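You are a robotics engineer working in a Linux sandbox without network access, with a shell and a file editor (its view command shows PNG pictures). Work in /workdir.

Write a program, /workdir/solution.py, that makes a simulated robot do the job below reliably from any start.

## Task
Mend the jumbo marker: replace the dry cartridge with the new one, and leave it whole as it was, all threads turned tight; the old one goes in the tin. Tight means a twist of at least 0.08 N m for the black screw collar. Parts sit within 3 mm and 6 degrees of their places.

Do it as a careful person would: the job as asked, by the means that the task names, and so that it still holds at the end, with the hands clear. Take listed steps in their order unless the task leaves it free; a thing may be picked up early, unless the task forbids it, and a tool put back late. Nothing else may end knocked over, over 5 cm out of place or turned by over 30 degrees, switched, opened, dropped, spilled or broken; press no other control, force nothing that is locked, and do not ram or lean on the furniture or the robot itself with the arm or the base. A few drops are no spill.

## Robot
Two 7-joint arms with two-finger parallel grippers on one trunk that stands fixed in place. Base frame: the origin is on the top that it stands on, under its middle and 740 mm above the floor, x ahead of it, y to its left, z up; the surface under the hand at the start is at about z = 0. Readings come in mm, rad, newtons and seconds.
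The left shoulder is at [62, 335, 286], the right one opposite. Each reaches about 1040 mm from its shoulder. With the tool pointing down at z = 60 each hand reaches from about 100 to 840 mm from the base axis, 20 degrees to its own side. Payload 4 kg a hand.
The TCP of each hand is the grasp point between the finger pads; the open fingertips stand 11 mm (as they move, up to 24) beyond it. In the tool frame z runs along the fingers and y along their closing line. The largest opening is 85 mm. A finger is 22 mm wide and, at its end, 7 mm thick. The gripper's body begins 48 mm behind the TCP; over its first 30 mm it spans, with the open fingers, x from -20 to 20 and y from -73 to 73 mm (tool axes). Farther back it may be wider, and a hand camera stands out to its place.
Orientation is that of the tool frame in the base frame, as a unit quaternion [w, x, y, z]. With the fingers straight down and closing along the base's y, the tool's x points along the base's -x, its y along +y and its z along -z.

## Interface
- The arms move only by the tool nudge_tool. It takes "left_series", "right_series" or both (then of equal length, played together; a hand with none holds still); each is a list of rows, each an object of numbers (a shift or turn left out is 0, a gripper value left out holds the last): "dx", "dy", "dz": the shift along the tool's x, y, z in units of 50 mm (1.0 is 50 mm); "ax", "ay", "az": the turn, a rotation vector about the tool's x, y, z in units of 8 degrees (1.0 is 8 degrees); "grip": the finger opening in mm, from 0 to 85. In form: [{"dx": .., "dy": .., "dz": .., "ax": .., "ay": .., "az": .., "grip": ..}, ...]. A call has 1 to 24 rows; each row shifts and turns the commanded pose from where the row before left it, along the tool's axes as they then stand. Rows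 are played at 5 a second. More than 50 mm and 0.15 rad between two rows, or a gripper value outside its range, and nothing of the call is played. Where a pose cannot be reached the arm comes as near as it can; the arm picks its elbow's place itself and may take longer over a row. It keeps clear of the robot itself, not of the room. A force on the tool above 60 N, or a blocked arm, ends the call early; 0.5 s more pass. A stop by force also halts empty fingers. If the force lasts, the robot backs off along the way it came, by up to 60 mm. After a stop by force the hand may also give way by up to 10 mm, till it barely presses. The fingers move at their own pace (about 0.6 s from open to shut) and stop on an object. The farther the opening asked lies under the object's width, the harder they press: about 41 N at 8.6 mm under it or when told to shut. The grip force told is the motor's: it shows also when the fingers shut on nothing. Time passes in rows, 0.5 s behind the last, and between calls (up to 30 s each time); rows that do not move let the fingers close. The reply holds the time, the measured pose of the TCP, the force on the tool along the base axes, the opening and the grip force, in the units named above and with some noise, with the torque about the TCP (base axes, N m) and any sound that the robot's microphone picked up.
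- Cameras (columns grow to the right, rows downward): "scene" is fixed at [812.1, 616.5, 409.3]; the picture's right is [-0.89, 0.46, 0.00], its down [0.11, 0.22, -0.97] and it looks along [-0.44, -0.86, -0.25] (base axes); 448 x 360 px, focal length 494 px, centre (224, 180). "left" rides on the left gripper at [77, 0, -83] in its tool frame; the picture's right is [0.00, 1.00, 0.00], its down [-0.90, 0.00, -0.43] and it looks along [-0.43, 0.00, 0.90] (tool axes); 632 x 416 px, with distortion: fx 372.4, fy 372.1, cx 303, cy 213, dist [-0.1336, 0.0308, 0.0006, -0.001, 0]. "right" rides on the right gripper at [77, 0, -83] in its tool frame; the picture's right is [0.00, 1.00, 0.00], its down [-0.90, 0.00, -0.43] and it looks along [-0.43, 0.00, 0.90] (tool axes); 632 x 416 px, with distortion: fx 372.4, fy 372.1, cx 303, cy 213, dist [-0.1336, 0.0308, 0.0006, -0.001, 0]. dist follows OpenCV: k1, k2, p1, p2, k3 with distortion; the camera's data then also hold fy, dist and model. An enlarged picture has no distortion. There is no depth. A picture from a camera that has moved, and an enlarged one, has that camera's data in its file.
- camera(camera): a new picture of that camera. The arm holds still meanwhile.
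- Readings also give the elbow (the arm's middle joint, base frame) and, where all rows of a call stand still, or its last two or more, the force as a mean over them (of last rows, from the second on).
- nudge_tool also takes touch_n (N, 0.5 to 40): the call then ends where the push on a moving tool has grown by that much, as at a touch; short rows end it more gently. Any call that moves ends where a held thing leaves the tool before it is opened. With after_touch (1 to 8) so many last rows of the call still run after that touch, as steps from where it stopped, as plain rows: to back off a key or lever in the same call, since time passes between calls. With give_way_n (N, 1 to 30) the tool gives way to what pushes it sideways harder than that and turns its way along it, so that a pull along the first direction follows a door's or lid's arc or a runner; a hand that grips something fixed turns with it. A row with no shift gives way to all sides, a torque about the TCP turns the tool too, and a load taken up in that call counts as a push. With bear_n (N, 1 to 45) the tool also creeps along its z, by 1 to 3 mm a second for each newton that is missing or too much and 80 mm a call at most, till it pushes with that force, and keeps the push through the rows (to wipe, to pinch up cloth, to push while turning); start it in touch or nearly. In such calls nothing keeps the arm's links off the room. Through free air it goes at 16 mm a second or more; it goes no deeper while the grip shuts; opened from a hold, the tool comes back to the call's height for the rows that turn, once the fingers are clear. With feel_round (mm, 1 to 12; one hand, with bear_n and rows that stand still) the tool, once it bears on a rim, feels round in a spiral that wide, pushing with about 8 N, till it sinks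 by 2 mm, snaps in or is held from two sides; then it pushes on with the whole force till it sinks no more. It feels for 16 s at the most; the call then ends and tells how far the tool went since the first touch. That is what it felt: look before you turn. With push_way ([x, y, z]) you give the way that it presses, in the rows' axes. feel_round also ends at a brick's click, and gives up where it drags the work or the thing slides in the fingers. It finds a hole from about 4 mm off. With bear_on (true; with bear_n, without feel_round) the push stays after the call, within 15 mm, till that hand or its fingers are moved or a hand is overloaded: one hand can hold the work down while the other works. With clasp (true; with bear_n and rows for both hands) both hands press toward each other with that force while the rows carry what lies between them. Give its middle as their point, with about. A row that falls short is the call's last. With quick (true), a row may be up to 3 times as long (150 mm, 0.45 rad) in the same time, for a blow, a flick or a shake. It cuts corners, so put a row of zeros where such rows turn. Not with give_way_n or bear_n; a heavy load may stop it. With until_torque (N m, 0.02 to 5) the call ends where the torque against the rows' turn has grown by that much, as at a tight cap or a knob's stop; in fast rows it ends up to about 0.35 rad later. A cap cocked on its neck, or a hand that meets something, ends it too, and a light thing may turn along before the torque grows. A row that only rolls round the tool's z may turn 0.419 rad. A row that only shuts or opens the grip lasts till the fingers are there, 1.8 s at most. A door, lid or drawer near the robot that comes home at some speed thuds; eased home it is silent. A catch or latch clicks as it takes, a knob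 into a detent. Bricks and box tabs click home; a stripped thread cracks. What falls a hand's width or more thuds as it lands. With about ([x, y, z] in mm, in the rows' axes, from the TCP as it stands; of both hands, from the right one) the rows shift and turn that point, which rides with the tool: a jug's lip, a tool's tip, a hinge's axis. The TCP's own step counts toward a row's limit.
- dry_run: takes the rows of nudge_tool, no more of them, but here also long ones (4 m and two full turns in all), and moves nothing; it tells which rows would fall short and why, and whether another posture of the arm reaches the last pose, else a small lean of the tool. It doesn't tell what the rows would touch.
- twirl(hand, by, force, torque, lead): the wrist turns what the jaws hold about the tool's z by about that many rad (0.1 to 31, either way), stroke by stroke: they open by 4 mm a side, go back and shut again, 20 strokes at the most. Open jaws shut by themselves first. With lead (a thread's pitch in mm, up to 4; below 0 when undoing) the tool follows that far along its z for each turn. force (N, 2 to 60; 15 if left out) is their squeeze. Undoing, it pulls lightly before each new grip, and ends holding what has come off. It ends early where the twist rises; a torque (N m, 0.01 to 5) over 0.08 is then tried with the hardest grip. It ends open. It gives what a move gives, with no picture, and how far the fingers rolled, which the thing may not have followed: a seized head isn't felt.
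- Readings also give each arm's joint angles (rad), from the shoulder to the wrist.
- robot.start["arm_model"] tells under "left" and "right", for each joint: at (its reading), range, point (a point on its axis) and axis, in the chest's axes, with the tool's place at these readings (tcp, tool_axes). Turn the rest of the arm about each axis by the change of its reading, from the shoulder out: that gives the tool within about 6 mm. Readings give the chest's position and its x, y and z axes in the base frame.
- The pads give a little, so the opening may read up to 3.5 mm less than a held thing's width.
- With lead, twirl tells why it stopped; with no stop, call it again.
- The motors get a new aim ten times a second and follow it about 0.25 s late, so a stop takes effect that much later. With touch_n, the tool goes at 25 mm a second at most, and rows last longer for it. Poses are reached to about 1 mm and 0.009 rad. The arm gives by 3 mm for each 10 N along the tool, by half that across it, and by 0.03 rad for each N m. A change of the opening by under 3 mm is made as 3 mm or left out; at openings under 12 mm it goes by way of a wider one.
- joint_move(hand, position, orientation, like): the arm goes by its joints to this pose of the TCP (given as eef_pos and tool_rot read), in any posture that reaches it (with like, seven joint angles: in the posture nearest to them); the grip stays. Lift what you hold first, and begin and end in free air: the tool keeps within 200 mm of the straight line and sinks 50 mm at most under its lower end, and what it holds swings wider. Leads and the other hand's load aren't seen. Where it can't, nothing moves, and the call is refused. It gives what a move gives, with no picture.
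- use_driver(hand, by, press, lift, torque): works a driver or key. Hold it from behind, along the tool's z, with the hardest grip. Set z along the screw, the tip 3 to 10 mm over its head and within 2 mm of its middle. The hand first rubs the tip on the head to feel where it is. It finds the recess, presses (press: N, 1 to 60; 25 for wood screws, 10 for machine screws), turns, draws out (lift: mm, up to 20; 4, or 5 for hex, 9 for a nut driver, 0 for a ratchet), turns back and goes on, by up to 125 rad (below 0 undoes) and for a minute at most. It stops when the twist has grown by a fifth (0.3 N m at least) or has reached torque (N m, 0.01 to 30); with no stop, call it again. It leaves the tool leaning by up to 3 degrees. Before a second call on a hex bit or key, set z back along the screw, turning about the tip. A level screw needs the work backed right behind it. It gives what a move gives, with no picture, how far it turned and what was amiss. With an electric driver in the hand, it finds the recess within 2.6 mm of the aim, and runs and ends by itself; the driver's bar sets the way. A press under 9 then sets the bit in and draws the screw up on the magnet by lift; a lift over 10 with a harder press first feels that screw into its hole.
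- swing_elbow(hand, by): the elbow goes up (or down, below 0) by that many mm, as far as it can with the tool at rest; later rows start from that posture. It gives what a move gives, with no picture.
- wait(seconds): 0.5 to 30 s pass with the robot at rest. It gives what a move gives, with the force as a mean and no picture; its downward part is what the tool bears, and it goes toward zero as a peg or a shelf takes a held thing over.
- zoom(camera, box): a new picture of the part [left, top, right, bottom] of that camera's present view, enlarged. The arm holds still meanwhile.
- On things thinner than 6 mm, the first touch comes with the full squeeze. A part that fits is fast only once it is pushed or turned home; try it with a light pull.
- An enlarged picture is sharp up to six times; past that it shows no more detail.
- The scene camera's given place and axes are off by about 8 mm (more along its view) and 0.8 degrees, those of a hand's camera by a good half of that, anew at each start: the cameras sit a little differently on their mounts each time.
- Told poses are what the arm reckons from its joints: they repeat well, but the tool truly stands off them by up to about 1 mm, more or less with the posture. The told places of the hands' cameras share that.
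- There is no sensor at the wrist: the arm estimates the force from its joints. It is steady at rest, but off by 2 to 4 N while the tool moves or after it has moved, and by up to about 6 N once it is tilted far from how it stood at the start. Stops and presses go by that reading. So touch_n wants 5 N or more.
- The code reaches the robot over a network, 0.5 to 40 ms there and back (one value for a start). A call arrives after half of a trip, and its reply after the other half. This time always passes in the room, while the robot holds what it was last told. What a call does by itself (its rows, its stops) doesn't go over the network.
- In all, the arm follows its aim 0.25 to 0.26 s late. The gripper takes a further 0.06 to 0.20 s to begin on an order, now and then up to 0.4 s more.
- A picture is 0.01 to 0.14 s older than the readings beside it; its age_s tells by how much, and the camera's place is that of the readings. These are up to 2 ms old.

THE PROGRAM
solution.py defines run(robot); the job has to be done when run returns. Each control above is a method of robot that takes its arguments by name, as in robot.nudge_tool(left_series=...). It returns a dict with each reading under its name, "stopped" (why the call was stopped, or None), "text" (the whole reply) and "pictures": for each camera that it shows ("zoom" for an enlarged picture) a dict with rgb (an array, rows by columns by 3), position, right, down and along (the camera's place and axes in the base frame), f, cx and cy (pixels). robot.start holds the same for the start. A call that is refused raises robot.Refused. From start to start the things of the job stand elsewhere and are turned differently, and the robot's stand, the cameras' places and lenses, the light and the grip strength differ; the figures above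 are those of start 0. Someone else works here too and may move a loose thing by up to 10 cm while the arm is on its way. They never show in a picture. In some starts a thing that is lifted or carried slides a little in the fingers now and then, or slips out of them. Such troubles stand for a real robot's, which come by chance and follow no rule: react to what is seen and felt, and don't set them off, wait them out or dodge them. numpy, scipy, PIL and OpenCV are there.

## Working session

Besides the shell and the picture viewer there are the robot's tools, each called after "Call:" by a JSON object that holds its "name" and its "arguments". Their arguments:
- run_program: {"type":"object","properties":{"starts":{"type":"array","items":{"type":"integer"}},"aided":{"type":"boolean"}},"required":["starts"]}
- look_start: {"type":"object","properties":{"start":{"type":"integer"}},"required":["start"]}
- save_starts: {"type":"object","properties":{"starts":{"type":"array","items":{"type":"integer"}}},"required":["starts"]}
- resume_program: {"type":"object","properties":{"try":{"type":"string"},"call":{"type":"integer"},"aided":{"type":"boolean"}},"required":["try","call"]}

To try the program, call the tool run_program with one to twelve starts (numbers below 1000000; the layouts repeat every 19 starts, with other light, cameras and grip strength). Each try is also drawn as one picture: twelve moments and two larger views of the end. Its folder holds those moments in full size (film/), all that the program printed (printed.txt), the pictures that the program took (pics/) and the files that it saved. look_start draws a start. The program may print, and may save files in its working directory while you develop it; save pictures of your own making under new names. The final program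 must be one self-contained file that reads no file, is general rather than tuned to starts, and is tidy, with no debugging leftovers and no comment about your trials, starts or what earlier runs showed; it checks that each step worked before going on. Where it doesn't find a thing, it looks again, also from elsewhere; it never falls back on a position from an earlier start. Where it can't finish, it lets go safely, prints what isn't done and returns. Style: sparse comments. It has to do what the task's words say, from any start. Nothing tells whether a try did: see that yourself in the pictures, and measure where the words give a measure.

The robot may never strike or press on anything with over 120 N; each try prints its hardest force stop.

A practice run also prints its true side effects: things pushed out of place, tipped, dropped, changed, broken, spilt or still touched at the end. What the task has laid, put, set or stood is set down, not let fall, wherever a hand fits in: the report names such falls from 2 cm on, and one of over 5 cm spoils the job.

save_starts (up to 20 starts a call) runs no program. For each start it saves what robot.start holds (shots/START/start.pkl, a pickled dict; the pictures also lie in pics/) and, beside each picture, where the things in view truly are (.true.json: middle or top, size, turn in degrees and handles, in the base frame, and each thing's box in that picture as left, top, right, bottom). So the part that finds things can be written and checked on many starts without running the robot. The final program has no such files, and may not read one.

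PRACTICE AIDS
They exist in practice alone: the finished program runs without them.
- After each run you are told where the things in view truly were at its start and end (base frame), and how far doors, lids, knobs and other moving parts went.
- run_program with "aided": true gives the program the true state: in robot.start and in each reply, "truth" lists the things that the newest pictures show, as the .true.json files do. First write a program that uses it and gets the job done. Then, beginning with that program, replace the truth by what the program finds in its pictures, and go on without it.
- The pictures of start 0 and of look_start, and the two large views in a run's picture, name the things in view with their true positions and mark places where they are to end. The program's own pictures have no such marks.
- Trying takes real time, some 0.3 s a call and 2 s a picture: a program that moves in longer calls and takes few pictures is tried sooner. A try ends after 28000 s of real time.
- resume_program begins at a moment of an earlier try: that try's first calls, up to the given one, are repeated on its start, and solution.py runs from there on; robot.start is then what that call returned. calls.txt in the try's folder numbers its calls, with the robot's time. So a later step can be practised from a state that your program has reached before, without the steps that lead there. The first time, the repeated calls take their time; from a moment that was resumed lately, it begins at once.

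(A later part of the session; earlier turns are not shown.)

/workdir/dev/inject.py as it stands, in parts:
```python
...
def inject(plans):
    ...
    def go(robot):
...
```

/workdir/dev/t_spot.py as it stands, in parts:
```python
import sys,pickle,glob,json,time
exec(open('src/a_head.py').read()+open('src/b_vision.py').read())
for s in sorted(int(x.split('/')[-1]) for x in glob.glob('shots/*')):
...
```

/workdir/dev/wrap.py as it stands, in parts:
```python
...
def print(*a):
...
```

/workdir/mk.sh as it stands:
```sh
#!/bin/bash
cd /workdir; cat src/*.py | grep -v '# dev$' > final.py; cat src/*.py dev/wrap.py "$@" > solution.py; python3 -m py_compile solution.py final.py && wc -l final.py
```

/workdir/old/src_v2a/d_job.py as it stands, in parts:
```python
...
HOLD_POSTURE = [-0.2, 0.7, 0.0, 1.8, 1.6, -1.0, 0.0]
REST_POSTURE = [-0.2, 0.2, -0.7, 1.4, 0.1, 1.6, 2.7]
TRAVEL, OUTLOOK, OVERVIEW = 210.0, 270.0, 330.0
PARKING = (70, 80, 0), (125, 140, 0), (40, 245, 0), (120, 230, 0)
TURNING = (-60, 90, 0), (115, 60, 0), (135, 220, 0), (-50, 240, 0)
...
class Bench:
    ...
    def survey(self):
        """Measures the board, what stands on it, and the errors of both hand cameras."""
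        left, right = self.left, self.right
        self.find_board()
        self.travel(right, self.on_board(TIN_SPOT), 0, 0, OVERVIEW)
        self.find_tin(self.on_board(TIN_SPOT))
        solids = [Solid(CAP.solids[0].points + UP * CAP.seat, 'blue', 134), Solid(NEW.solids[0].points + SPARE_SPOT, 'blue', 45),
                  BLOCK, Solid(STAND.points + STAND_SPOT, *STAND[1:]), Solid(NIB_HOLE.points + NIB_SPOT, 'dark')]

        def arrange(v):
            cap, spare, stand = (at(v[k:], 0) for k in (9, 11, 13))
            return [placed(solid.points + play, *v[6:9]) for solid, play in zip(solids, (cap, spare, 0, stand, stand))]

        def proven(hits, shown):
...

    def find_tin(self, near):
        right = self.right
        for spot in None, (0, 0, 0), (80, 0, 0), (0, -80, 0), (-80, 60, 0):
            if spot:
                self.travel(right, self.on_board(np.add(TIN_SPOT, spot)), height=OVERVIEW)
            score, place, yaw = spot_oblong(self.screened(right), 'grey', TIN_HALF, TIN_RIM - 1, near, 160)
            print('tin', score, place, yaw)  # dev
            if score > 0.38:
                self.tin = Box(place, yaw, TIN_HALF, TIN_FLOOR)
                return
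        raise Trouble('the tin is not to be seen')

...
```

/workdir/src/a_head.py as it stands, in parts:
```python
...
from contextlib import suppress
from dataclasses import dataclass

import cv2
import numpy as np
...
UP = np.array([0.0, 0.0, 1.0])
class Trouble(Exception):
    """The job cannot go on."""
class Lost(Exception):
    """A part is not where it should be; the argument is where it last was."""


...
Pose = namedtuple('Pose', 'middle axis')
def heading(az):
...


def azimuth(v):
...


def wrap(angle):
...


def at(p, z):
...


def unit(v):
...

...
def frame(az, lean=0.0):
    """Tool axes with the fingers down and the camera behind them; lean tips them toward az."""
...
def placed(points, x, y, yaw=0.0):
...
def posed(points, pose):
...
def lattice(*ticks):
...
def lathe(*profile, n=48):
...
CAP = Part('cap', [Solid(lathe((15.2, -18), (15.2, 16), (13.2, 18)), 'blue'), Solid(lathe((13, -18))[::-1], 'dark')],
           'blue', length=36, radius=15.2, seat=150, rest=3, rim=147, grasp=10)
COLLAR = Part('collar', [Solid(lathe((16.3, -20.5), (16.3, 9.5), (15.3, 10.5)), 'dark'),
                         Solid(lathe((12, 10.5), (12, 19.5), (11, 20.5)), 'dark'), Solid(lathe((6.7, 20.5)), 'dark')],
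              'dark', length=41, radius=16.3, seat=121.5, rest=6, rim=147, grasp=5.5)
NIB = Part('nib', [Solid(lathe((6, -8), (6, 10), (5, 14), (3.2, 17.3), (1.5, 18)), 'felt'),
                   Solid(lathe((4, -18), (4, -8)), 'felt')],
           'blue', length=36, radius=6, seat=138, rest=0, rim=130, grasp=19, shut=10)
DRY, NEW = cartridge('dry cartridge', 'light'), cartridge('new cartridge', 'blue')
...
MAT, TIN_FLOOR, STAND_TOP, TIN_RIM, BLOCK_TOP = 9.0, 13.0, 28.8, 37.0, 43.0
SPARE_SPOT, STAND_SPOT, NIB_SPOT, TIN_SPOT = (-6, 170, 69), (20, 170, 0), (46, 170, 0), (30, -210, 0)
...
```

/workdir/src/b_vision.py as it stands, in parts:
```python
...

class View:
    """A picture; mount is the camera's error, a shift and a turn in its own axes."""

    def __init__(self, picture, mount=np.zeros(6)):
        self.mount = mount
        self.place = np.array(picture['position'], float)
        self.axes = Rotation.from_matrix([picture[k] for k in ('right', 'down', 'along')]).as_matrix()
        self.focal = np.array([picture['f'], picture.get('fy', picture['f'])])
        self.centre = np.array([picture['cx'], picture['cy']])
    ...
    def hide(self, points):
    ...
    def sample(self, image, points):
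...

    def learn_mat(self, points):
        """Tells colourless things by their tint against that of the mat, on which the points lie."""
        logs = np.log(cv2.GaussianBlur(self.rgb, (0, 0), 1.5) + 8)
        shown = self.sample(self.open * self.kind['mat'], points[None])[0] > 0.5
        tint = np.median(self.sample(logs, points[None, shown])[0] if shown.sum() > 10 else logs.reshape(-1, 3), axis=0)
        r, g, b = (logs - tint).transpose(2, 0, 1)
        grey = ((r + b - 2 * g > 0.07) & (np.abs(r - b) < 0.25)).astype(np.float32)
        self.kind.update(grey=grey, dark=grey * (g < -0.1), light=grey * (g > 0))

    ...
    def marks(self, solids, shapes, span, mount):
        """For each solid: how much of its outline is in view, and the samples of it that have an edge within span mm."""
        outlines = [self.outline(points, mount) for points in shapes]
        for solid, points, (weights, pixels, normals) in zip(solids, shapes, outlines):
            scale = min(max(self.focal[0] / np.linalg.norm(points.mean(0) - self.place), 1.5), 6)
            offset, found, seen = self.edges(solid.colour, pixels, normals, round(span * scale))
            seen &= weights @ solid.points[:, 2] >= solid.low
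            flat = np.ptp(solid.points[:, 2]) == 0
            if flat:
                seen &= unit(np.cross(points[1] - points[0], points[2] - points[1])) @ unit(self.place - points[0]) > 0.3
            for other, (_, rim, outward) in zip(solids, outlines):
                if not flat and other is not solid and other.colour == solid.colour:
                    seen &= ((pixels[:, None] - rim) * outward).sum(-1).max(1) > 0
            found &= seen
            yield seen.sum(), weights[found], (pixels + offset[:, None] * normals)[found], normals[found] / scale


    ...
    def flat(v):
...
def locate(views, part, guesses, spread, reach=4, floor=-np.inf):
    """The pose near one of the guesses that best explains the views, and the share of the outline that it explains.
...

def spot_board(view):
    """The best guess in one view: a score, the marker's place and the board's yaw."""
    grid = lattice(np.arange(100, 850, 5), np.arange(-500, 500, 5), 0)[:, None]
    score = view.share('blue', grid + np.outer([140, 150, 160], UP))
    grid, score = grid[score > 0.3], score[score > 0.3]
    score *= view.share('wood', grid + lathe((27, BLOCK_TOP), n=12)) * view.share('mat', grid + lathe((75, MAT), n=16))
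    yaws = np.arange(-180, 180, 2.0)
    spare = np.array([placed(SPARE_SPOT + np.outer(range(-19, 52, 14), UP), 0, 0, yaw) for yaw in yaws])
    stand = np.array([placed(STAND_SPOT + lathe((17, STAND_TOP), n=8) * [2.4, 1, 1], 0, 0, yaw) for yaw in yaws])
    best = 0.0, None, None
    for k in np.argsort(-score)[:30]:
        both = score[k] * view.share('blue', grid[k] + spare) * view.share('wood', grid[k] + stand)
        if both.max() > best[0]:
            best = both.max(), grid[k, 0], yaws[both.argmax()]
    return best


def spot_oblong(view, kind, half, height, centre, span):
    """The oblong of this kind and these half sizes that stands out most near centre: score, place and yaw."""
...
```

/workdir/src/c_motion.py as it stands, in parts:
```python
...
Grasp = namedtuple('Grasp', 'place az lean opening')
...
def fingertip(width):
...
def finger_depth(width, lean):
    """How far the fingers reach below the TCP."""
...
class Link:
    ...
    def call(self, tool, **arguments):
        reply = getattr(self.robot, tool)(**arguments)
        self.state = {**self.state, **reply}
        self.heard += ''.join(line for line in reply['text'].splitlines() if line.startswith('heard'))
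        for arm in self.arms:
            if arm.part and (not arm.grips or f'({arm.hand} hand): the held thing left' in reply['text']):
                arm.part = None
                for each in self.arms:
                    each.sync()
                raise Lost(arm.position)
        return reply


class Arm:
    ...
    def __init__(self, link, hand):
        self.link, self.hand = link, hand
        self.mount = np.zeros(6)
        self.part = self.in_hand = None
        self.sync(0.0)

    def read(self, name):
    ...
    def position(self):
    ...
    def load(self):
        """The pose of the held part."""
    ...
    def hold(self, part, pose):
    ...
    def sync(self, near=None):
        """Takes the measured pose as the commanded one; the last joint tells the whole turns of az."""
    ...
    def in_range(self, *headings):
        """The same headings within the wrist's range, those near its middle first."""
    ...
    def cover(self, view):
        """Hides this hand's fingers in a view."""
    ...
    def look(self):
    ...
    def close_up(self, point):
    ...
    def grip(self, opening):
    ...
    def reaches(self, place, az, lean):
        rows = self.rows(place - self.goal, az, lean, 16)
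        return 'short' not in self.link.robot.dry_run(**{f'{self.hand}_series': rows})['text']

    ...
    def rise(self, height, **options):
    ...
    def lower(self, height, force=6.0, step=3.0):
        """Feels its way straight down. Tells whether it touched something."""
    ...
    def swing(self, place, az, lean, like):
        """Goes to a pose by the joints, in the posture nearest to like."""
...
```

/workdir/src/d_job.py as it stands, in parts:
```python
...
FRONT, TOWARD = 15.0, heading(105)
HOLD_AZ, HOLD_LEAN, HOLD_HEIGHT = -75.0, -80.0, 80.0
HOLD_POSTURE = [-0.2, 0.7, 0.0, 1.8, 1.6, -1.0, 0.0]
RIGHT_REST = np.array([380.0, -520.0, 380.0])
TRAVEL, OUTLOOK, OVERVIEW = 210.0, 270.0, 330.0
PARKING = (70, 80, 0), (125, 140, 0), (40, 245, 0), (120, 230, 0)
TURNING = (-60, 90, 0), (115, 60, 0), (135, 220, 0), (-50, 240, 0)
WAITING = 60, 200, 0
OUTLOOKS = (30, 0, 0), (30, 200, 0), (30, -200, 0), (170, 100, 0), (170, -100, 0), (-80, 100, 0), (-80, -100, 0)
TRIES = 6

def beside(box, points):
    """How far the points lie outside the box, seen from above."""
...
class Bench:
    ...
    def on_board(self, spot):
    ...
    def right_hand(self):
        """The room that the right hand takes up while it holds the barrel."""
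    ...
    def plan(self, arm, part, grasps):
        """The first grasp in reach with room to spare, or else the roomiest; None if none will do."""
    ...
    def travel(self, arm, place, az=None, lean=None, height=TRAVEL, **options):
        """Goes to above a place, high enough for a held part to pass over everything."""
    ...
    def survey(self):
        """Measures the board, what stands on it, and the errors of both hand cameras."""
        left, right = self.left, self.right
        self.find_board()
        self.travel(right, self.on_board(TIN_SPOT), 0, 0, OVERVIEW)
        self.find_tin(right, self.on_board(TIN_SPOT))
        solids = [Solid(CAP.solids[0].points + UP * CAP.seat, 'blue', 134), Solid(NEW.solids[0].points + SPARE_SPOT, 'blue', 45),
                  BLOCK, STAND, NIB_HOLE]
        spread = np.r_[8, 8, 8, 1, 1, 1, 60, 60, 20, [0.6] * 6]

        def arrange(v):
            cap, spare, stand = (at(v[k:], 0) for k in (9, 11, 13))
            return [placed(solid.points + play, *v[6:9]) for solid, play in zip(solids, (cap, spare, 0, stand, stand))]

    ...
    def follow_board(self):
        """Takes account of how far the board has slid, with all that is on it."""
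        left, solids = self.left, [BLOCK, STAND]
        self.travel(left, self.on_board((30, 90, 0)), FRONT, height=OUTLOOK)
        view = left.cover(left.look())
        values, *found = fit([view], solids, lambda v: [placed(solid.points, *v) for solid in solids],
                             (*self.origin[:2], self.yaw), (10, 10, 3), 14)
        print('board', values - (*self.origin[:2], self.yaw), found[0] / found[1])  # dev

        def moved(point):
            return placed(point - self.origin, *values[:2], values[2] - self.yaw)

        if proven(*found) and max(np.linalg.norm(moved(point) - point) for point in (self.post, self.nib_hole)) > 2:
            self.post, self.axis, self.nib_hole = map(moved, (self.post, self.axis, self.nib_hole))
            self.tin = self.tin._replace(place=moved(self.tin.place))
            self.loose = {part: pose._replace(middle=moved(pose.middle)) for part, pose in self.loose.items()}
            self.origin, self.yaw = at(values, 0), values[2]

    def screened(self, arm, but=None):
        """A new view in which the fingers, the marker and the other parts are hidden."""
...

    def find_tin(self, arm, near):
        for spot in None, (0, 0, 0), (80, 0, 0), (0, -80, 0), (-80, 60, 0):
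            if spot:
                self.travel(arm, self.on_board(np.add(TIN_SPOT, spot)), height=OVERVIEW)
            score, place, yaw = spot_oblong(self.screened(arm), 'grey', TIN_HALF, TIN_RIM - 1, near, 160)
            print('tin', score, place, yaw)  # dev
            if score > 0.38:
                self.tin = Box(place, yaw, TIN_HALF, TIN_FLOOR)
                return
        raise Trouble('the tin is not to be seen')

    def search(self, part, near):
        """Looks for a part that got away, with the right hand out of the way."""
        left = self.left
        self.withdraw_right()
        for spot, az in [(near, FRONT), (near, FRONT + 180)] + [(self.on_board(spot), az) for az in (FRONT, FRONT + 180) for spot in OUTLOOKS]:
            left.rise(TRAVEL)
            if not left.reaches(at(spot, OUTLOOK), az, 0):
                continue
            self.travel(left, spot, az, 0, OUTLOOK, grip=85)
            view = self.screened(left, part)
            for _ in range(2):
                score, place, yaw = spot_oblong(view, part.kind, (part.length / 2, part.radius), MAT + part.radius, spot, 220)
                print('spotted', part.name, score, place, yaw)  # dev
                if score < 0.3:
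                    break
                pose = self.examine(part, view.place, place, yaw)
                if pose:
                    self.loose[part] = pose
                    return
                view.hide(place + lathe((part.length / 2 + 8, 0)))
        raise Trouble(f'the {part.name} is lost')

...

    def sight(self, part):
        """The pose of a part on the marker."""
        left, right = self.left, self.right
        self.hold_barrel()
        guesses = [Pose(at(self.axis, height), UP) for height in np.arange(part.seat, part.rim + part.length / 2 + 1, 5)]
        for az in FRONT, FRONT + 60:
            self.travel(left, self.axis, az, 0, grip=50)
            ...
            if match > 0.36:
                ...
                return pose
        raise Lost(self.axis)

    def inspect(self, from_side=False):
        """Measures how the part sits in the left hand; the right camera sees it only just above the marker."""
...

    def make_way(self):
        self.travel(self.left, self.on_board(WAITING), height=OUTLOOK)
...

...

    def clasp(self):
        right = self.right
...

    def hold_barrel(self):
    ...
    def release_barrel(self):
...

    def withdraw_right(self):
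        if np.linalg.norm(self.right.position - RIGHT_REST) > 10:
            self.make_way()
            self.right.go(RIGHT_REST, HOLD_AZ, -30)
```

```bash
cd /workdir && cat > dev/sub.py <<'EOF'
def sub(path, pairs):
    s = open('/workdir/src/' + path).read()
    for a, b in pairs:
        assert s.count(a) == 1, (path, a, s.count(a))
        s = s.replace(a, b)
    open('/workdir/src/' + path, 'w').write(s)
def between(path, a, b, new):
    s = open('/workdir/src/' + path).read()
    i = s.index(a); j = s.index(b, i + 1) if b else len(s)
    open('/workdir/src/' + path, 'w').write(s[:i] + new + s[j:])
EOF
python3 - <<'EOF'
import sys; sys.path.insert(0, 'dev'); from sub import *
sub('a_head.py', [('''"""A part is not where it should be; the argument is where it last was."""''', '''"""A part is not where it should be; the arguments are the part and where it last was."""''')])
sub('b_vision.py', [
('''    def learn_mat(self, points):''', '''    def faces(self, flat):
        return unit(np.cross(flat[1] - flat[0], flat[2] - flat[1])) @ unit(self.place - flat[0]) > 0.3

    def learn_mat(self, points):'''),
('''            flat = np.ptp(solid.points[:, 2]) == 0
            if flat:
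                seen &= unit(np.cross(points[1] - points[0], points[2] - points[1])) @ unit(self.place - points[0]) > 0.3
            for other, (_, rim, outward) in zip(solids, outlines):
                if not flat and other is not solid and other.colour == solid.colour:
''', '''            if is_flat(solid):
                seen &= self.faces(points)
            for other, (_, rim, outward) in zip(solids, outlines):
                if not is_flat(solid) and other is not solid and other.colour == solid.colour:
'''),
('''class View:''', '''def is_flat(solid):
    return np.ptp(solid.points[:, 2]) == 0


class View:'''),
('''def spot_board(view):''', '''def likeness(view, part, guess):
    """How well a view bears out a pose: by the outline, and by whether the part's mouth is darker than its lip."""
    pose, match = locate([view], part, [guess], (2, 2, 1, 1, 1, 3))
    for mouth in filter(is_flat, part.solids):
        if view.faces(posed(mouth.points, pose)):
            radius, z = np.hypot(*mouth.points[0, :2]), mouth.points[0, 2]
            hole, lip = (np.median(view.sample(view.rgb.sum(2) + 1, posed(lathe((r, z)), pose)[None])) for r in (radius / 2, radius + 1.3))
            return match, 3 * np.clip(0.93 - hole / max(lip, 1), -0.07, 0.2)
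    return match, 0.0


def spot_board(view):'''),
])
sub('c_motion.py', [
('''                arm.part = None
                for each in self.arms:
                    each.sync()
                raise Lost(arm.position)''', '''                part, arm.part = arm.part, None
                for each in self.arms:
                    each.sync()
                raise Lost(part, arm.position)'''),
('''        self.mount = np.zeros(6)
        self.part = self.in_hand = None''', '''        self.shoulder = link.state['arm_model'][hand]['point'][1]
        self.mount = np.zeros(6)
        self.part = self.in_hand = None'''),
('''        rows = self.rows(place - self.goal, az, lean, 16)
''', '''        """Whether the pose is in reach; fingers that lean far toward the shoulder would bring the elbow down."""
        if abs(lean) > 25 and np.sign(lean) * heading(az) @ unit(at(place - self.shoulder, 0)) < 0.2:
            return False
        rows = self.rows(place - self.goal, az, lean, 16)
'''),
])
sub('d_job.py', [
('''RIGHT_REST = np.array([380.0, -520.0, 380.0])
''', '''REST_POSTURE = [-0.2, 0.2, -0.7, 1.4, 0.1, 1.6, 2.7]
LEFT_REST, RIGHT_REST = np.array([380.0, 400.0, 330.0]), np.array([400.0, -370.0, 330.0])
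'''),
('''        self.travel(left, self.on_board((30, 90, 0)), FRONT, height=OUTLOOK)''', '''        self.travel(left, self.on_board((30, 120, 0)), FRONT, 0, OUTLOOK)'''),
('''        raise Lost(self.axis)''', '''        raise Lost(part, self.axis)'''),
])
between('d_job.py', '    def search(self, part, near):', '    def sight(self, part):', '''    def look_in_tin(self):
        """The pose of the dry cartridge, if it lies in the tin."""
        right, (place, yaw, *_) = self.right, self.tin
        self.travel(right, place, *right.in_range(yaw + 180), 0, grip=85)
        guesses = [Pose(placed((along, across, TIN_FLOOR + DRY.radius), *place[:2], yaw), heading(yaw + turn))
                   for along, across, turn in lattice((-12, 12), range(-36, 37, 12), range(-40, 41, 20))]
        pose, match = locate([right.cover(right.look())], DRY, guesses, (8, 8, 0.5, 1, 1, 12), 9)
        print('in tin', pose, match)  # dev
        return pose if match > 0.62 else None

    def search(self, arm, part, near):
        """The pose of a part that got away; the other hand keeps out of the way."""
        self.withdraw_right()
        if arm is self.right:
            self.left.go(LEFT_REST)
            pose = self.look_in_tin()
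            if pose:
                return pose
        headings = arm.in_range(FRONT - 25) + arm.in_range(FRONT + 155)
        for spot, az in [(near, az) for az in headings] + [(self.on_board(spot), az) for az in headings for spot in OUTLOOKS]:
            arm.rise(TRAVEL)
            if not arm.reaches(at(spot, OUTLOOK), az, 0):
                continue
            self.travel(arm, spot, az, 0, OUTLOOK, grip=85)
            view = self.screened(arm, part)
            for _ in range(2):
                score, place, yaw = spot_oblong(view, part.kind, (part.length / 2, part.radius), MAT + part.radius, spot, 220)
                print('spotted', part.name, score, place, yaw)  # dev
                if score < 0.3:
                    break
                pose = self.examine(arm, part, view.place, place, yaw)
                if pose:
                    return pose
                view.hide(place + lathe((part.length / 2 + 8, 0)))
        raise Trouble(f'the {part.name} is lost')

    def examine(self, arm, part, eye, place, yaw):
        """The pose of what was spotted from eye, if it is the part."""
        def on_ray(height):
            for level in BLOCK_TOP, STAND_TOP, TIN_FLOOR, MAT, 0:
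                middle = eye + (place - eye) * (eye[2] - level - height) / (eye[2] - place[2])
                if self.level(middle) >= level:
                    return middle

        def close_ups(point, *headings):
            for az in arm.in_range(*headings):
                stand = self.plan(arm, None, [Grasp(at(point, TRAVEL) - back * heading(az), az, 0, 85) for back in (110, 60, 0)])
                if stand:
                    self.travel(arm, *stand[:3])
                    yield arm.close_up(point)

        lying, standing = on_ray(part.radius), on_ray(part.length / 2)
        views = list(islice(close_ups(lying, 0, 90, 180, 270), 2))
        guesses = [Pose(lying, heading(yaw + turn)) for turn in range(0, 360, 45)] + [Pose(standing, UP), Pose(standing, -UP)]
        pose, match = locate(views, part, guesses, (10, 10, 4, 4, 4, 20), 14) if views else (None, 0)
        print('examined', pose, match)  # dev
        if match < 0.45 or part.points(pose)[:, 2].min() < min(self.level(pose.middle), MAT) - 5:
            return None
        views += close_ups(pose.middle, azimuth(pose.axis), azimuth(pose.axis) + 180)
        senses = [Pose(pose.middle, side * pose.axis) for side in (1, -1)]
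        votes = np.mean([[likeness(view, part, sense) for view in views] for sense in senses], axis=1)
        best = votes.sum(1).argmax()
        pose, match = locate(views, part, [senses[best]], (3, 3, 3, 3, 3, 5))
        print('votes', votes.ravel(), pose, match)  # dev
        return pose if votes[best, 0] > 0.52 else None

''')
between('d_job.py', '    def make_way(self):', '    def clasp(self):', '''    def raise_right(self):
        """Brings the right hand, held level, to high up beside the barrel."""
        self.travel(self.left, self.on_board(WAITING), lean=0, height=OUTLOOK)
        self.release_barrel()
        self.right.rise(300)
        self.right.swing(at(self.post, 300) - 150 * TOWARD, HOLD_AZ, HOLD_LEAN, HOLD_POSTURE)

    def approach(self):
        """Brings the right hand up to the barrel, pausing at each stage."""
        self.raise_right()
        yield
        for back, height in (130, 130), (60, 92):
            self.right.go(at(self.post, height) - back * TOWARD, HOLD_AZ, HOLD_LEAN, grip=50)
            yield

''')
between('d_job.py', '    def withdraw_right(self):', None, '''    def withdraw_right(self):
        if np.linalg.norm(self.right.position - RIGHT_REST) > 10:
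            self.raise_right()
            self.right.swing(RIGHT_REST, 0, 0, REST_POSTURE)
''')
sub('a_head.py', [('from dataclasses import dataclass\n', 'from dataclasses import dataclass\nfrom itertools import islice\n')])
sub('d_job.py', [('''        headings = arm.in_range(FRONT - 25) + arm.in_range(FRONT + 155)
''', '''        headings = arm.in_range(0) + arm.in_range(180)
''')])
EOF
cat > src/e_job.py <<'EOF'


# ---------------------------------------------------------------- the job

def opening_for(part):
    return 2 * part.radius + 16


def upright_lean(arm):
    """The lean at which the held part stands upright."""
    lean = np.degrees(np.arctan2(-arm.in_hand.axis[0], -arm.in_hand.axis[2]))
    return next((near for near in (0, arm.lean) if abs(lean - near) < 2), lean)


def around(arm):
    """Headings all round, the nearest first."""
    return sorted(arm.in_range(*range(15, 375, 30))[:-1], key=lambda az: abs(az - arm.az))


class Job(Bench):
    """Its steps tell whether they are done, and can be taken up again from wherever they ended."""

    def persist(self, step, part):
        for _ in range(TRIES):
            try:
                if step(part):
                    return
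            except Lost as lost:
                print('lost', lost.args[0].name, lost.args[1])  # dev
                self.recover(*lost.args)
        raise Trouble(f'the {part.name} would not go where it should')

    def recover(self, part, near):
        self.left.grip(np.clip(self.left.width, opening_for(part), 85))
        if not self.loose.pop(part, None) and self.over_marker(near):
            with suppress(Lost):
                self.sight(part)
                return
        self.loose[part] = self.search(self.right if part is DRY else self.left, part, near)

    def over_marker(self, place):
        return np.hypot(*(place - self.post)[:2]) < 30

    def in_the_way(self, part):
        """Whether a loose part takes room that the right hand needs."""
        return min(beside(box, part.points(self.loose[part])).min() for box in self.right_hand()) < 15

    # ------------------------------------------------------------ picking up

    def take(self, arm, part, pose, grasp):
        self.travel(arm, *grasp[:3], grip=grasp.opening)
        arm.go(at(grasp.place, min(part.points(pose)[:, 2].max() + 32, TRAVEL)), within=1)
        if arm.lower(grasp.place[2], 8, step=5) and arm.position[2] > grasp.place[2] + 3:
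            raise Lost(part, pose.middle)
        arm.go(grasp.place, within=0.8)
        arm.grip(part.shut)
        if not arm.grips:
            arm.grip(grasp.opening)
            raise Lost(part, pose.middle)
        closing = arm.axes[:, 1]
        across = pose.axis @ closing
        axis = unit(pose.axis - across * closing) if abs(across) < 0.7 else np.sign(across) * closing
        arm.hold(part, Pose(pose.middle - (pose.middle - arm.position) @ closing * closing, axis))
        self.loose.pop(part, None)

    def grasps(self, arm, part, pose, slanted=False):
        """Ways to take a loose part; slanted, such that a lying one can be stood up by a quarter turn of the wrist."""
        openings = opening_for(part), 2 * part.radius + 7
        if abs(pose.axis[2]) > 0.7:
            return [Grasp(pose.middle + UP * part.grasp, az, lean, opening)
                    for lean in (0, -20, -35) for opening in openings for az in around(arm)]
        az, spare = azimuth(pose.axis), part.length / 2 - 12
        if slanted:
            ways = [(min(part.grasp, part.length / 2 - 3.5), *arm.in_range(az), -45, opening) for opening in openings]
        else:
            ways = [(share * spare, way, lean, opening) for lean in (0, -30, 30) for share in (0, 0.4, -0.4, 0.7, -0.7, 1, -1)
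                    for opening in openings for way in arm.in_range(az, az + 180)]
            ways += [(0, way, lean, part.length + 10) for lean in (0, -30) for way in arm.in_range(az + 90, az - 90) if part.length < 70]
        grasps = []
        for along, az, lean, opening in ways:
            place = pose.middle + along * pose.axis
            floor = max(self.level(pose.middle), place[2] - part.radius - 2)
            grasps.append(Grasp(at(place, floor + 1.5 + finger_depth(2 * part.radius, lean)), az, lean, opening))
        return grasps

    def refind(self, arm, part):
        """Checks that a loose part is still where it was."""
        last = self.loose[part]
        self.travel(arm, last.middle, lean=0, grip=85)
        floor = self.level(last.middle) + 1 if last.axis[2] > 0.7 else -np.inf
        pose, match = locate([arm.cover(arm.look())], part, [last], (6, 6, 0.3, 0.5, 0.5, 10), 9, floor)
        print('refind', part.name, pose.middle - last.middle, match)  # dev
        if match < 0.4:
            raise Lost(part, last.middle)
        self.loose[part] = pose
        return pose

    def pick(self, arm, part, upright=False):
        """Picks up a loose part, if need be so that it can be held upright. Tells whether there was room for that."""
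        pose = self.refind(arm, part)
        if upright and pose.axis[2] < -0.7:
            return False
        grasp = self.plan(arm, part, self.grasps(arm, part, pose, upright))
        if not grasp and self.steady:
            self.withdraw_right()
            return self.pick(arm, part, upright)
        if not grasp:
            return False
        self.take(arm, part, pose, grasp)
        arm.shift(UP * 25, step=6)
        return True

    def move_aside(self, part):
        """Lays a loose part on a free spot, or else the neighbour that hems it in; then it has to be found anew."""
        left, points = self.left, part.points(self.loose[part])
        gaps = {other: np.hypot(*(points - pose.middle).T[:2]).min() for other, pose in self.loose.items() if other is not DRY}
        for other in sorted(gaps, key=lambda other: other is not part and gaps[other]):
            if gaps[other] < 60 and self.pick(left, other) and self.lay_aside(left):
                raise Lost(other, self.loose[other].middle)
        raise Trouble(f'the {part.name} lies where it cannot be taken')

    def draw(self, part):
        """Takes a part off the marker with the left hand. Tells whether it came."""
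        left = self.left
        for _ in range(3):
            pose = self.sight(part)
            if part is COLLAR:
                return self.unscrew(pose)
            shortfall = max(0, DRY.rim + 25 - pose.middle[2] - part.grasp)
            self.take(left, part, pose, Grasp(pose.middle + UP * (part.grasp + shortfall), FRONT, 0, opening_for(part)))
            if shortfall < 5 and not left.shift(UP * (part.rim + 15 + part.length / 2 - pose.middle[2]), step=3.5):
                return True
            # A cartridge that sits low is first pulled up by its end, and then taken afresh.
            if shortfall >= 5:
                left.shift(UP * 35, step=4)
            left.grip(opening_for(part))
        return False

    def unscrew(self, pose):
        left = self.left
        place = pose.middle + UP * COLLAR.grasp
        self.travel(left, place, -15)
        for stroke in range(8):
            left.go(place, -15, step=20, within=0.5 if stroke == 0 else 2)
            left.grip(0)
            if not left.grips:
                break
            left.shift(UP * 1.7, 285)
            place = at(place, min(place[2] + 1.7, COLLAR.seat + COLLAR.grasp + 7))
            if stroke >= 3:
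                left.hold(COLLAR, Pose(left.position - UP * COLLAR.grasp, UP))
                if not left.shift(UP * 20, step=3, touch_n=8):
                    left.shift(UP * 35, step=10)
                    return True
            left.grip(45)
        left.grip(50)
        return False

    # ------------------------------------------------------------ putting down

    def resting(self, arm, spot, az, lean):
        """The grasp in which the held part, or else the fingers, rest on the spot."""
        axes = frame(az, lean)
        depth = max(-(arm.part.points(arm.in_hand) @ axes[2]).min(), finger_depth(arm.width, lean))
        return Grasp(at(spot - axes @ arm.in_hand.middle, self.level(spot) + depth), az, lean, arm.width + 14)

    def lay(self, arm, grasp):
        """Lets go of the held part once it rests as planned. Tells whether it did."""
        part = arm.part
        self.travel(arm, *grasp[:3])
        arm.go(grasp.place + UP * 32)
        if not arm.lower(grasp.place[2] - 12) or arm.position[2] > grasp.place[2] + 11:
            arm.rise(TRAVEL)
            return False
        self.loose[part] = arm.load
        arm.grip(grasp.opening)
        arm.shift(UP * 25, step=8)
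        return True

    def lay_aside(self, arm):
        """Puts the held part on a free spot: standing if it is upright in the hand, else lying with its top toward the left."""
        axis, standing = arm.in_hand.axis, upright_lean(arm)
        if abs(axis[1]) > 0.7:
            lean = 0
        elif abs(standing) < 40:
            lean = standing
        else:
            lean = -60 if abs(standing) > 140 else np.clip(wrap(2 * standing - 180) / 2, -45, 45)
        own = azimuth(frame(0, lean) @ axis)
        spots = sorted(map(self.on_board, TURNING), key=lambda spot: -min([200] + [np.linalg.norm(pose.middle - spot) for pose in self.loose.values()]))
        grasp = self.plan(arm, arm.part, [self.resting(arm, spot, *arm.in_range(way - own), lean)
                                          for way in (110, 150, 190, 330, 20) for spot in spots])
        return bool(grasp) and self.lay(arm, grasp)

    def insert(self, goal, rim, az):
        """Lowers the held part upright past rim, and lets go when its middle is at goal. Tells whether it got there."""
        left, part = self.left, self.left.part

        def aim(height, offset):
            lean, foot = upright_lean(left), left.in_hand.middle - left.in_hand.axis * part.length / 2
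            return at(goal + offset, height) - frame(az, lean) @ foot, az, lean

        self.travel(left, *aim(0, 0))
        self.inspect()
        for offset in [0] + [heading(way) for way in (0, 180, 90, 270)]:
            place, _, lean = aim(rim + 5, offset)
            left.go(at(place, np.clip(left.goal[2], place[2], place[2] + 12)), az, lean, within=1)
            if left.lower(place[2], step=4) and left.position[2] > place[2] + 2:
                left.shift(UP * 5)
                self.inspect()
                continue
            if self.over_marker(goal) or part is NIB:
                self.inspect(from_side=self.over_marker(goal))
                left.go(*aim(rim + 5, offset), within=0.4)
            left.lower(aim(goal[2] - part.length / 2 - 8, offset)[0][2], part.push, step=2)
            if left.load.middle[2] > goal[2] + 3.5:
                self.inspect()
            if left.load.middle[2] < goal[2] + 3.5:
                left.grip(opening_for(part))
                left.shift(UP * 25, step=8)
                return True
            left.shift(UP * max(2, place[2] + 5 - left.goal[2]), step=5)
        return False

    def park(self, part):
        """Stands the held part on the mat, or the nib in its hole."""
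        left = self.left
        spots = [self.nib_hole] if part is NIB else [self.on_board(spot) for spot in PARKING]
        for spot in spots:
            grasp = self.plan(left, part, [self.resting(left, spot, az, upright_lean(left)) for az in around(left)])
            level = self.level(spot)
            goal = at(spot, level + part.length / 2 - (10 if part is NIB else 0))
            if grasp and self.insert(goal, level, grasp.az):
                self.loose[part] = Pose(goal, UP)
                return True
        return self.lay_aside(left)

    # ------------------------------------------------------------ seating

    def press(self, part):
        """Presses a part home with the shut fingertips. Tells whether it is home."""
        left = self.left
        home = part.seat + part.length / 2 + fingertip(0)
        for force in (8, 12) if part is NIB else (30, 40, 40):
            pose = self.sight(part)
            lift = pose.middle[2] - part.seat
            if lift < 1.5 and (part is not CAP or 'snap' in self.link.heard):
                return True
            left.rise(home + lift + 8)
            left.grip(0)
            left.go(at(pose.middle, home + lift + 8), within=0.8)
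            left.lower(home - 18, force, step=1.5)
            left.shift(UP * 15, step=5)
        return self.sight(part).middle[2] < part.seat + 1.5

    def screw(self):
        """Turns the collar down and tight. Tells whether it is."""
        left = self.left
        pose = self.sight(COLLAR)
        strokes = int(np.clip((pose.middle[2] - COLLAR.seat - 0.8) / 1.6, 0, 3))
        self.travel(left, pose.middle, 285)
        left.go(pose.middle + UP * COLLAR.grasp, step=20, within=0.5)
        for stroke in range(strokes):
            left.shift(UP * 0, 285)
            left.grip(0)
            stopped = left.shift(-UP * (2.4 if stroke == 0 else 1.6), -5, until_torque=0.5)
            left.grip(45)
            if stopped:
                break
        left.shift(UP * 0, 200)
        tight = False
        for _ in range(6):
            reply = self.link.call('twirl', hand='left', by=8.0, force=15, torque=0.2, lead=2)
            left.sync()
            tight = reply['fingers rolled'] < 0.2 and 'torque asked' in reply['text']
            if tight:
                break
        left.grip(50)
        return self.sight(COLLAR).middle[2] < COLLAR.seat + 1.2 and tight

    # ------------------------------------------------------------ the steps

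    def remove(self, part):
        if part not in self.loose:
            return bool(self.left.part or self.draw(part)) and self.park(part)
        if part is not NIB and self.in_the_way(part):
            self.move_aside(part)
        return True

    def hand_over(self):
        left, right = self.left, self.right
        self.travel(left, self.axis, FRONT)
        self.inspect()
        self.release_barrel()
        place = at(left.load.middle, left.position[2] - DRY.grasp)
        right.go(place - 70 * TOWARD, lean=-90)
        self.inspect()
        right.go(place - 6 * TOWARD, step=15, within=1)
        right.grip(0)
        if not right.grips:
            raise Trouble('the right hand missed the dry cartridge')
        pose = left.load
        left.grip(45)
        right.hold(DRY, pose)
        left.shift(UP * 60)

    def discard(self, part):
        right = self.right
        if part in self.loose:
            self.withdraw_right() if self.steady else None
            if not self.pick(right, part):
                if beside(self.tin, part.points(self.loose[part])).max() < 2:
                    return True
                raise Trouble(f'the {part.name} lies where it cannot be taken')
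        elif not right.part:
            if not self.draw(part):
                return False
            self.hand_over()
        right.rise(TRAVEL)
        right.go(at(self.tin.place, 220), lean=0)
        for _ in range(3):
            before = self.tin.place
            self.find_tin(before)
            shift = np.linalg.norm(self.tin.place - before)
            if right.position[2] < 135 and shift < 10:
                break
            right.go(at(self.tin.place, 130 if shift < 40 else right.goal[2]))
        lean = np.clip(wrap(2 * upright_lean(right) - 180) / 2, -45, 45)
        ways = right.in_range(*(self.tin.yaw + turn + askew for turn in (0, 180) for askew in (0, -20, 20)))
        grasp = self.plan(right, part, [self.resting(right, self.tin.place, az, lean) for az in sorted(ways, key=lambda az: abs(az - right.az))])
        if not grasp or not self.lay(right, grasp):
            return False
        right.rise(TRAVEL, grip=85)
        self.find_tin(self.tin.place)
        pose = self.loose[part] = self.look_in_tin() or self.loose[part]
        if beside(self.tin, part.points(pose)).max() > 2:
            raise Lost(part, pose.middle)
        return True

    def install(self, part):
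        left = self.left
        if part in self.loose:
            if self.loose[part].axis[2] > 0.7 and not self.in_the_way(part):
                self.hold_barrel()
            if not self.pick(left, part, upright=True):
                self.move_aside(part)
        self.hold_barrel()
        self.link.heard = ''
        if left.part and not self.insert(at(self.axis, part.seat + part.rest), part.rim, FRONT + 180 * (upright_lean(left) < -10)):
            if self.lay_aside(left):
                raise Lost(part, self.loose[part].middle)
            return False
        if self.screw() if part is COLLAR else self.press(part):
            return True
        self.draw(part)
        return False

    def let_go(self):
        """Sets down what is held and takes both hands away."""
        for arm in self.link.arms:
            with suppress(Trouble, Lost, self.link.robot.Refused):
                if arm.part and not self.lay_aside(arm):
                    for _ in range(4):
                        if arm.lower(arm.goal[2] - 70):
                            break
            if arm is self.left or not self.steady:
                arm.grip(min(85, arm.width + 16))
                arm.rise(OUTLOOK)
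        if self.steady:
            self.release_barrel()
            self.right.shift(20 * UP - 30 * TOWARD)


def run(robot):
    job = Job(robot)
    steps = [(f'take off the {part.name}', job.remove, part) for part in (CAP, COLLAR, NIB)]
    steps += [('lay the dry cartridge in the tin', job.discard, DRY)]
    steps += [(f'fit the {part.name}', job.install, part) for part in (NEW, NIB, COLLAR, CAP)]
    try:
        job.survey()
        while steps:
            job.persist(*steps[0][1:])
            steps.pop(0)
    except (Trouble, robot.Refused) as trouble:
        print(f'Stopped: {trouble}. Not done: {", ".join(step[0] for step in steps)}.')
    job.let_go()
EOF
python3 - <<'EOF'
import sys; sys.path.insert(0, '/workdir/dev'); from sub import *
sub('e_job.py', [('''            self.withdraw_right() if self.steady else None
''', '')])
sub('d_job.py', [('''    def find_tin(self, arm, near):
''', '''    def find_tin(self, near):
'''), ('self.travel(arm, self.on_board(np.add(TIN_SPOT, spot))', 'self.travel(self.right, self.on_board(np.add(TIN_SPOT, spot))'),
("spot_oblong(self.screened(arm), 'grey'", "spot_oblong(self.screened(self.right), 'grey'"), ('self.find_tin(right, self.on_board', 'self.find_tin(self.on_board'),
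('TRIES = 6', 'TRIES = 8')])
EOF
cat > dev/q1.py <<'EOF'
inject(lambda key: {6: [('dry', 1, .2)], 7: [('dry', 1, .9)], 8: [('new', 1, .4)], 17: [('new', 1, .3, -50)], 9: [('cap', 2, .95)], 10: [('collar', 2, .8)],
                    1: [('cap', 1, .9, -70, 90)], 2: [('collar', 1, .8, -70, 120)]}.get(key, []))
EOF
./mk.sh dev/inject.py dev/q1.py
```

```text
1215 final.py
```

Call:
{"name": "run_program", "arguments": {"starts": [6,7,8,17,9,10,1,2], "aided": true}}

```text
start 6: the program ran to its end; ended at 552 s after 383 calls; force stops 0; side effects: none; picture: runs/028_start6/film.png
truly, at the start (base frame, mm): cartridge middle [424.0, 220.0, 69.0], turned 90.0 degrees; black screw collar middle [430.0, 50.0, 122.0], turned 90.0 degrees; jumbo marker cap middle [430.0, 50.0, 150.0], turned 90.0 degrees; tin top [460.0, -160.0, 13.0], turned 90.0 degrees; tin middle [460.0, -160.0, 23.0], turned 90.0 degrees; jumbo marker barrel middle [430.0, 50.0, 63.0], turned 90.0 degrees; jumbo marker leaflet middle [180.0, 9.0, 133.0], turned 87.0 degrees; refill work board middle [460.0, 50.0, 22.0], turned 90.0 degrees
truly, at the end (base frame, mm): black screw collar middle [430.0, 50.0, 122.0], turned -152.0 degrees; jumbo marker cap middle [430.0, 50.0, 150.0], turned 90.0 degrees; dry cartridge middle [460.0, -155.0, 23.0], turned 19.0 degrees; tin top [460.0, -160.0, 13.0], turned 90.0 degrees; jumbo marker barrel middle [430.0, 50.0, 63.0], turned 88.0 degrees; tin middle [460.0, -160.0, 23.0], turned 90.0 degrees; refill work board middle [460.0, 50.0, 22.0], turned 90.0 degrees; jumbo marker leaflet middle [180.0, 9.0, 133.0], turned 87.0 degrees

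start 7: the program ran to its end; ended at 595 s after 394 calls; force stops 0; side effects: dry cartridge was dropped, not set down; picture: runs/028_start7/film.png
truly, at the start (base frame, mm): cartridge middle [474.0, 170.0, 69.0], turned 90.0 degrees; black screw collar middle [480.0, 0.0, 122.0], turned 90.0 degrees; jumbo marker cap middle [480.0, 0.0, 150.0], turned 90.0 degrees; tin top [510.0, -210.0, 13.0], turned 90.0 degrees; jumbo marker barrel middle [480.0, 0.0, 63.0], turned 90.0 degrees; jumbo marker leaflet middle [229.0, -17.0, 133.0], turned 88.0 degrees; refill work board middle [510.0, 0.0, 22.0], turned 90.0 degrees; tin middle [510.0, -210.0, 23.0], turned 90.0 degrees
truly, at the end (base frame, mm): black screw collar middle [481.0, -1.0, 122.0], turned -151.0 degrees; jumbo marker cap middle [481.0, -1.0, 150.0], turned 91.0 degrees; dry cartridge middle [509.0, -207.0, 23.0], turned -162.0 degrees; tin top [510.0, -210.0, 13.0], turned 90.0 degrees; jumbo marker barrel middle [481.0, -1.0, 63.0], turned 87.0 degrees; tin middle [510.0, -210.0, 23.0], turned 90.0 degrees; refill work board middle [511.0, -1.0, 22.0], turned 90.0 degrees; jumbo marker leaflet middle [229.0, -17.0, 133.0], turned 88.0 degrees

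start 8: the program ran to its end; ended at 722 s after 508 calls; force stops 0; side effects: none; picture: runs/028_start8/film.png
truly, at the start (base frame, mm): cartridge middle [424.0, 170.0, 69.0], turned 90.0 degrees; black screw collar middle [430.0, 0.0, 122.0], turned 90.0 degrees; jumbo marker cap middle [430.0, 0.0, 150.0], turned 90.0 degrees; tin top [460.0, -210.0, 13.0], turned 90.0 degrees; tin middle [460.0, -210.0, 23.0], turned 90.0 degrees; jumbo marker barrel middle [430.0, 0.0, 63.0], turned 90.0 degrees; jumbo marker leaflet middle [174.0, -28.0, 133.0], turned 88.0 degrees; refill work board middle [460.0, 0.0, 22.0], turned 90.0 degrees
truly, at the end (base frame, mm): black screw collar middle [430.0, -1.0, 122.0], turned -152.0 degrees; jumbo marker cap middle [430.0, -1.0, 150.0], turned 90.0 degrees; dry cartridge middle [462.0, -208.0, 23.0], turned 22.0 degrees; tin top [460.0, -210.0, 13.0], turned 90.0 degrees; jumbo marker barrel middle [430.0, -1.0, 63.0], turned 88.0 degrees; tin middle [460.0, -210.0, 23.0], turned 90.0 degrees; refill work board middle [460.0, 0.0, 22.0], turned 90.0 degrees; jumbo marker leaflet middle [174.0, -28.0, 133.0], turned 88.0 degrees

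start 17: the program ran to its end; ended at 660 s after 497 calls; force stops 0; side effects: none; picture: runs/028_start17/film.png
truly, at the start (base frame, mm): cartridge middle [491.0, 174.0, 69.0], turned 45.0 degrees; black screw collar middle [375.0, 49.0, 122.0], turned 45.0 degrees; jumbo marker cap middle [375.0, 49.0, 150.0], turned 45.0 degrees; tin top [247.0, -120.0, 13.0], turned 45.0 degrees; jumbo marker leaflet middle [273.0, 299.0, 133.0], turned 43.0 degrees; jumbo marker barrel middle [375.0, 49.0, 63.0], turned 45.0 degrees; tin middle [247.0, -120.0, 23.0], turned 45.0 degrees; refill work board middle [396.0, 28.0, 22.0], turned 45.0 degrees
truly, at the end (base frame, mm): cartridge middle [395.0, 154.0, 19.0], turned -160.0 degrees; felt nib middle [527.0, 137.0, 37.0], turned 15.0 degrees; black screw collar middle [562.0, 58.0, 30.0], turned 166.0 degrees; jumbo marker cap middle [481.0, 51.0, 27.0], turned -133.0 degrees; dry cartridge middle [246.0, -118.0, 23.0], turned -26.0 degrees; tin top [247.0, -120.0, 13.0], turned 45.0 degrees; jumbo marker leaflet middle [273.0, 299.0, 133.0], turned 43.0 degrees; jumbo marker barrel middle [374.0, 50.0, 63.0], turned 45.0 degrees; refill work board middle [396.0, 28.0, 22.0], turned 45.0 degrees; tin middle [247.0, -120.0, 23.0], turned 45.0 degrees

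start 9: the program ran to its end; ended at 504 s after 336 calls; force stops 0; side effects: none; picture: runs/028_start9/film.png
truly, at the start (base frame, mm): cartridge middle [424.0, 170.0, 69.0], turned 90.0 degrees; black screw collar middle [430.0, 0.0, 122.0], turned 90.0 degrees; jumbo marker cap middle [430.0, 0.0, 150.0], turned 90.0 degrees; tin top [460.0, -210.0, 13.0], turned 90.0 degrees; jumbo marker barrel middle [430.0, 0.0, 63.0], turned 90.0 degrees; jumbo marker leaflet middle [172.0, 25.0, 133.0], turned 92.0 degrees; tin middle [460.0, -210.0, 23.0], turned 90.0 degrees; refill work board middle [460.0, 0.0, 22.0], turned 90.0 degrees
truly, at the end (base frame, mm): cartridge middle [430.0, -1.0, 74.0], turned 88.0 degrees; felt nib middle [430.0, -1.0, 138.0], turned 87.0 degrees; black screw collar middle [430.0, -1.0, 122.0], turned -152.0 degrees; jumbo marker cap middle [473.0, 51.0, 24.0], turned 149.0 degrees; dry cartridge middle [459.0, -211.0, 23.0], turned 19.0 degrees; tin top [460.0, -210.0, 13.0], turned 90.0 degrees; jumbo marker barrel middle [430.0, -1.0, 63.0], turned 88.0 degrees; refill work board middle [460.0, 0.0, 22.0], turned 90.0 degrees; jumbo marker leaflet middle [172.0, 25.0, 133.0], turned 92.0 degrees; tin middle [460.0, -210.0, 23.0], turned 90.0 degrees

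start 10: the program ran to its end; ended at 592 s after 376 calls; force stops 0; side effects: none; picture: runs/028_start10/film.png
truly, at the start (base frame, mm): cartridge middle [424.0, 170.0, 69.0], turned 90.0 degrees; black screw collar middle [430.0, 0.0, 122.0], turned 90.0 degrees; jumbo marker cap middle [430.0, 0.0, 150.0], turned 90.0 degrees; tin top [460.0, -210.0, 13.0], turned 90.0 degrees; jumbo marker barrel middle [430.0, 0.0, 63.0], turned 90.0 degrees; refill work board middle [460.0, 0.0, 22.0], turned 90.0 degrees; jumbo marker leaflet middle [185.0, -15.0, 133.0], turned 89.0 degrees; tin middle [460.0, -210.0, 23.0], turned 90.0 degrees
truly, at the end (base frame, mm): cartridge middle [429.0, -1.0, 74.0], turned 93.0 degrees; black screw collar middle [429.0, 0.0, 122.0], turned -150.0 degrees; jumbo marker cap middle [429.0, 0.0, 150.0], turned 88.0 degrees; dry cartridge middle [459.0, -207.0, 23.0], turned 22.0 degrees; tin top [460.0, -210.0, 13.0], turned 90.0 degrees; jumbo marker barrel middle [429.0, 0.0, 63.0], turned 90.0 degrees; tin middle [460.0, -210.0, 23.0], turned 90.0 degrees; refill work board middle [460.0, 0.0, 22.0], turned 90.0 degrees; jumbo marker leaflet middle [185.0, -15.0, 133.0], turned 89.0 degrees

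start 1: the program ran to its end; ended at 333 s after 337 calls; force stops 0; side effects: jumbo cap on the floor; jumbo leaflet is still touched; picture: runs/028_start1/film.png
truly, at the start (base frame, mm): cartridge middle [424.0, 170.0, 69.0], turned 90.0 degrees; black screw collar middle [430.0, 0.0, 122.0], turned 90.0 degrees; jumbo marker cap middle [430.0, 0.0, 150.0], turned 90.0 degrees; tin top [460.0, -210.0, 13.0], turned 90.0 degrees; jumbo marker barrel middle [430.0, 0.0, 63.0], turned 90.0 degrees; jumbo marker leaflet middle [184.0, 8.0, 133.0], turned 92.0 degrees; tin middle [460.0, -210.0, 23.0], turned 90.0 degrees; refill work board middle [460.0, 0.0, 22.0], turned 90.0 degrees
truly, at the end (base frame, mm): cartridge middle [424.0, 170.0, 69.0], turned 90.0 degrees; felt nib middle [430.0, 0.0, 138.0], turned 90.0 degrees; black screw collar middle [430.0, 0.0, 122.0], turned 90.0 degrees; tin top [460.0, -210.0, 13.0], turned 90.0 degrees; jumbo marker leaflet middle [109.0, 5.0, 155.0], turned 72.0 degrees; tin middle [460.0, -210.0, 23.0], turned 90.0 degrees

start 2: the program ran to its end; ended at 543 s after 362 calls; force stops 0; side effects: none; picture: runs/028_start2/film.png
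truly, at the start (base frame, mm): cartridge middle [474.0, 170.0, 69.0], turned 90.0 degrees; black screw collar middle [480.0, 0.0, 122.0], turned 90.0 degrees; jumbo marker cap middle [480.0, 0.0, 150.0], turned 90.0 degrees; tin top [510.0, -210.0, 13.0], turned 90.0 degrees; jumbo marker barrel middle [480.0, 0.0, 63.0], turned 90.0 degrees; tin middle [510.0, -210.0, 23.0], turned 90.0 degrees; refill work board middle [510.0, 0.0, 22.0], turned 90.0 degrees; jumbo marker leaflet middle [231.0, -30.0, 133.0], turned 88.0 degrees
truly, at the end (base frame, mm): felt nib middle [480.0, -1.0, 138.0], turned 88.0 degrees; black screw collar middle [480.0, -1.0, 122.0], turned 43.0 degrees; jumbo marker cap middle [480.0, -1.0, 150.0], turned 90.0 degrees; dry cartridge middle [512.0, -211.0, 23.0], turned 22.0 degrees; tin top [510.0, -210.0, 13.0], turned 90.0 degrees; jumbo marker barrel middle [480.0, -1.0, 63.0], turned 90.0 degrees; tin middle [510.0, -210.0, 23.0], turned 90.0 degrees; refill work board middle [510.0, 0.0, 22.0], turned 90.0 degrees; jumbo marker leaflet middle [231.0, -30.0, 133.0], turned 88.0 degrees
```

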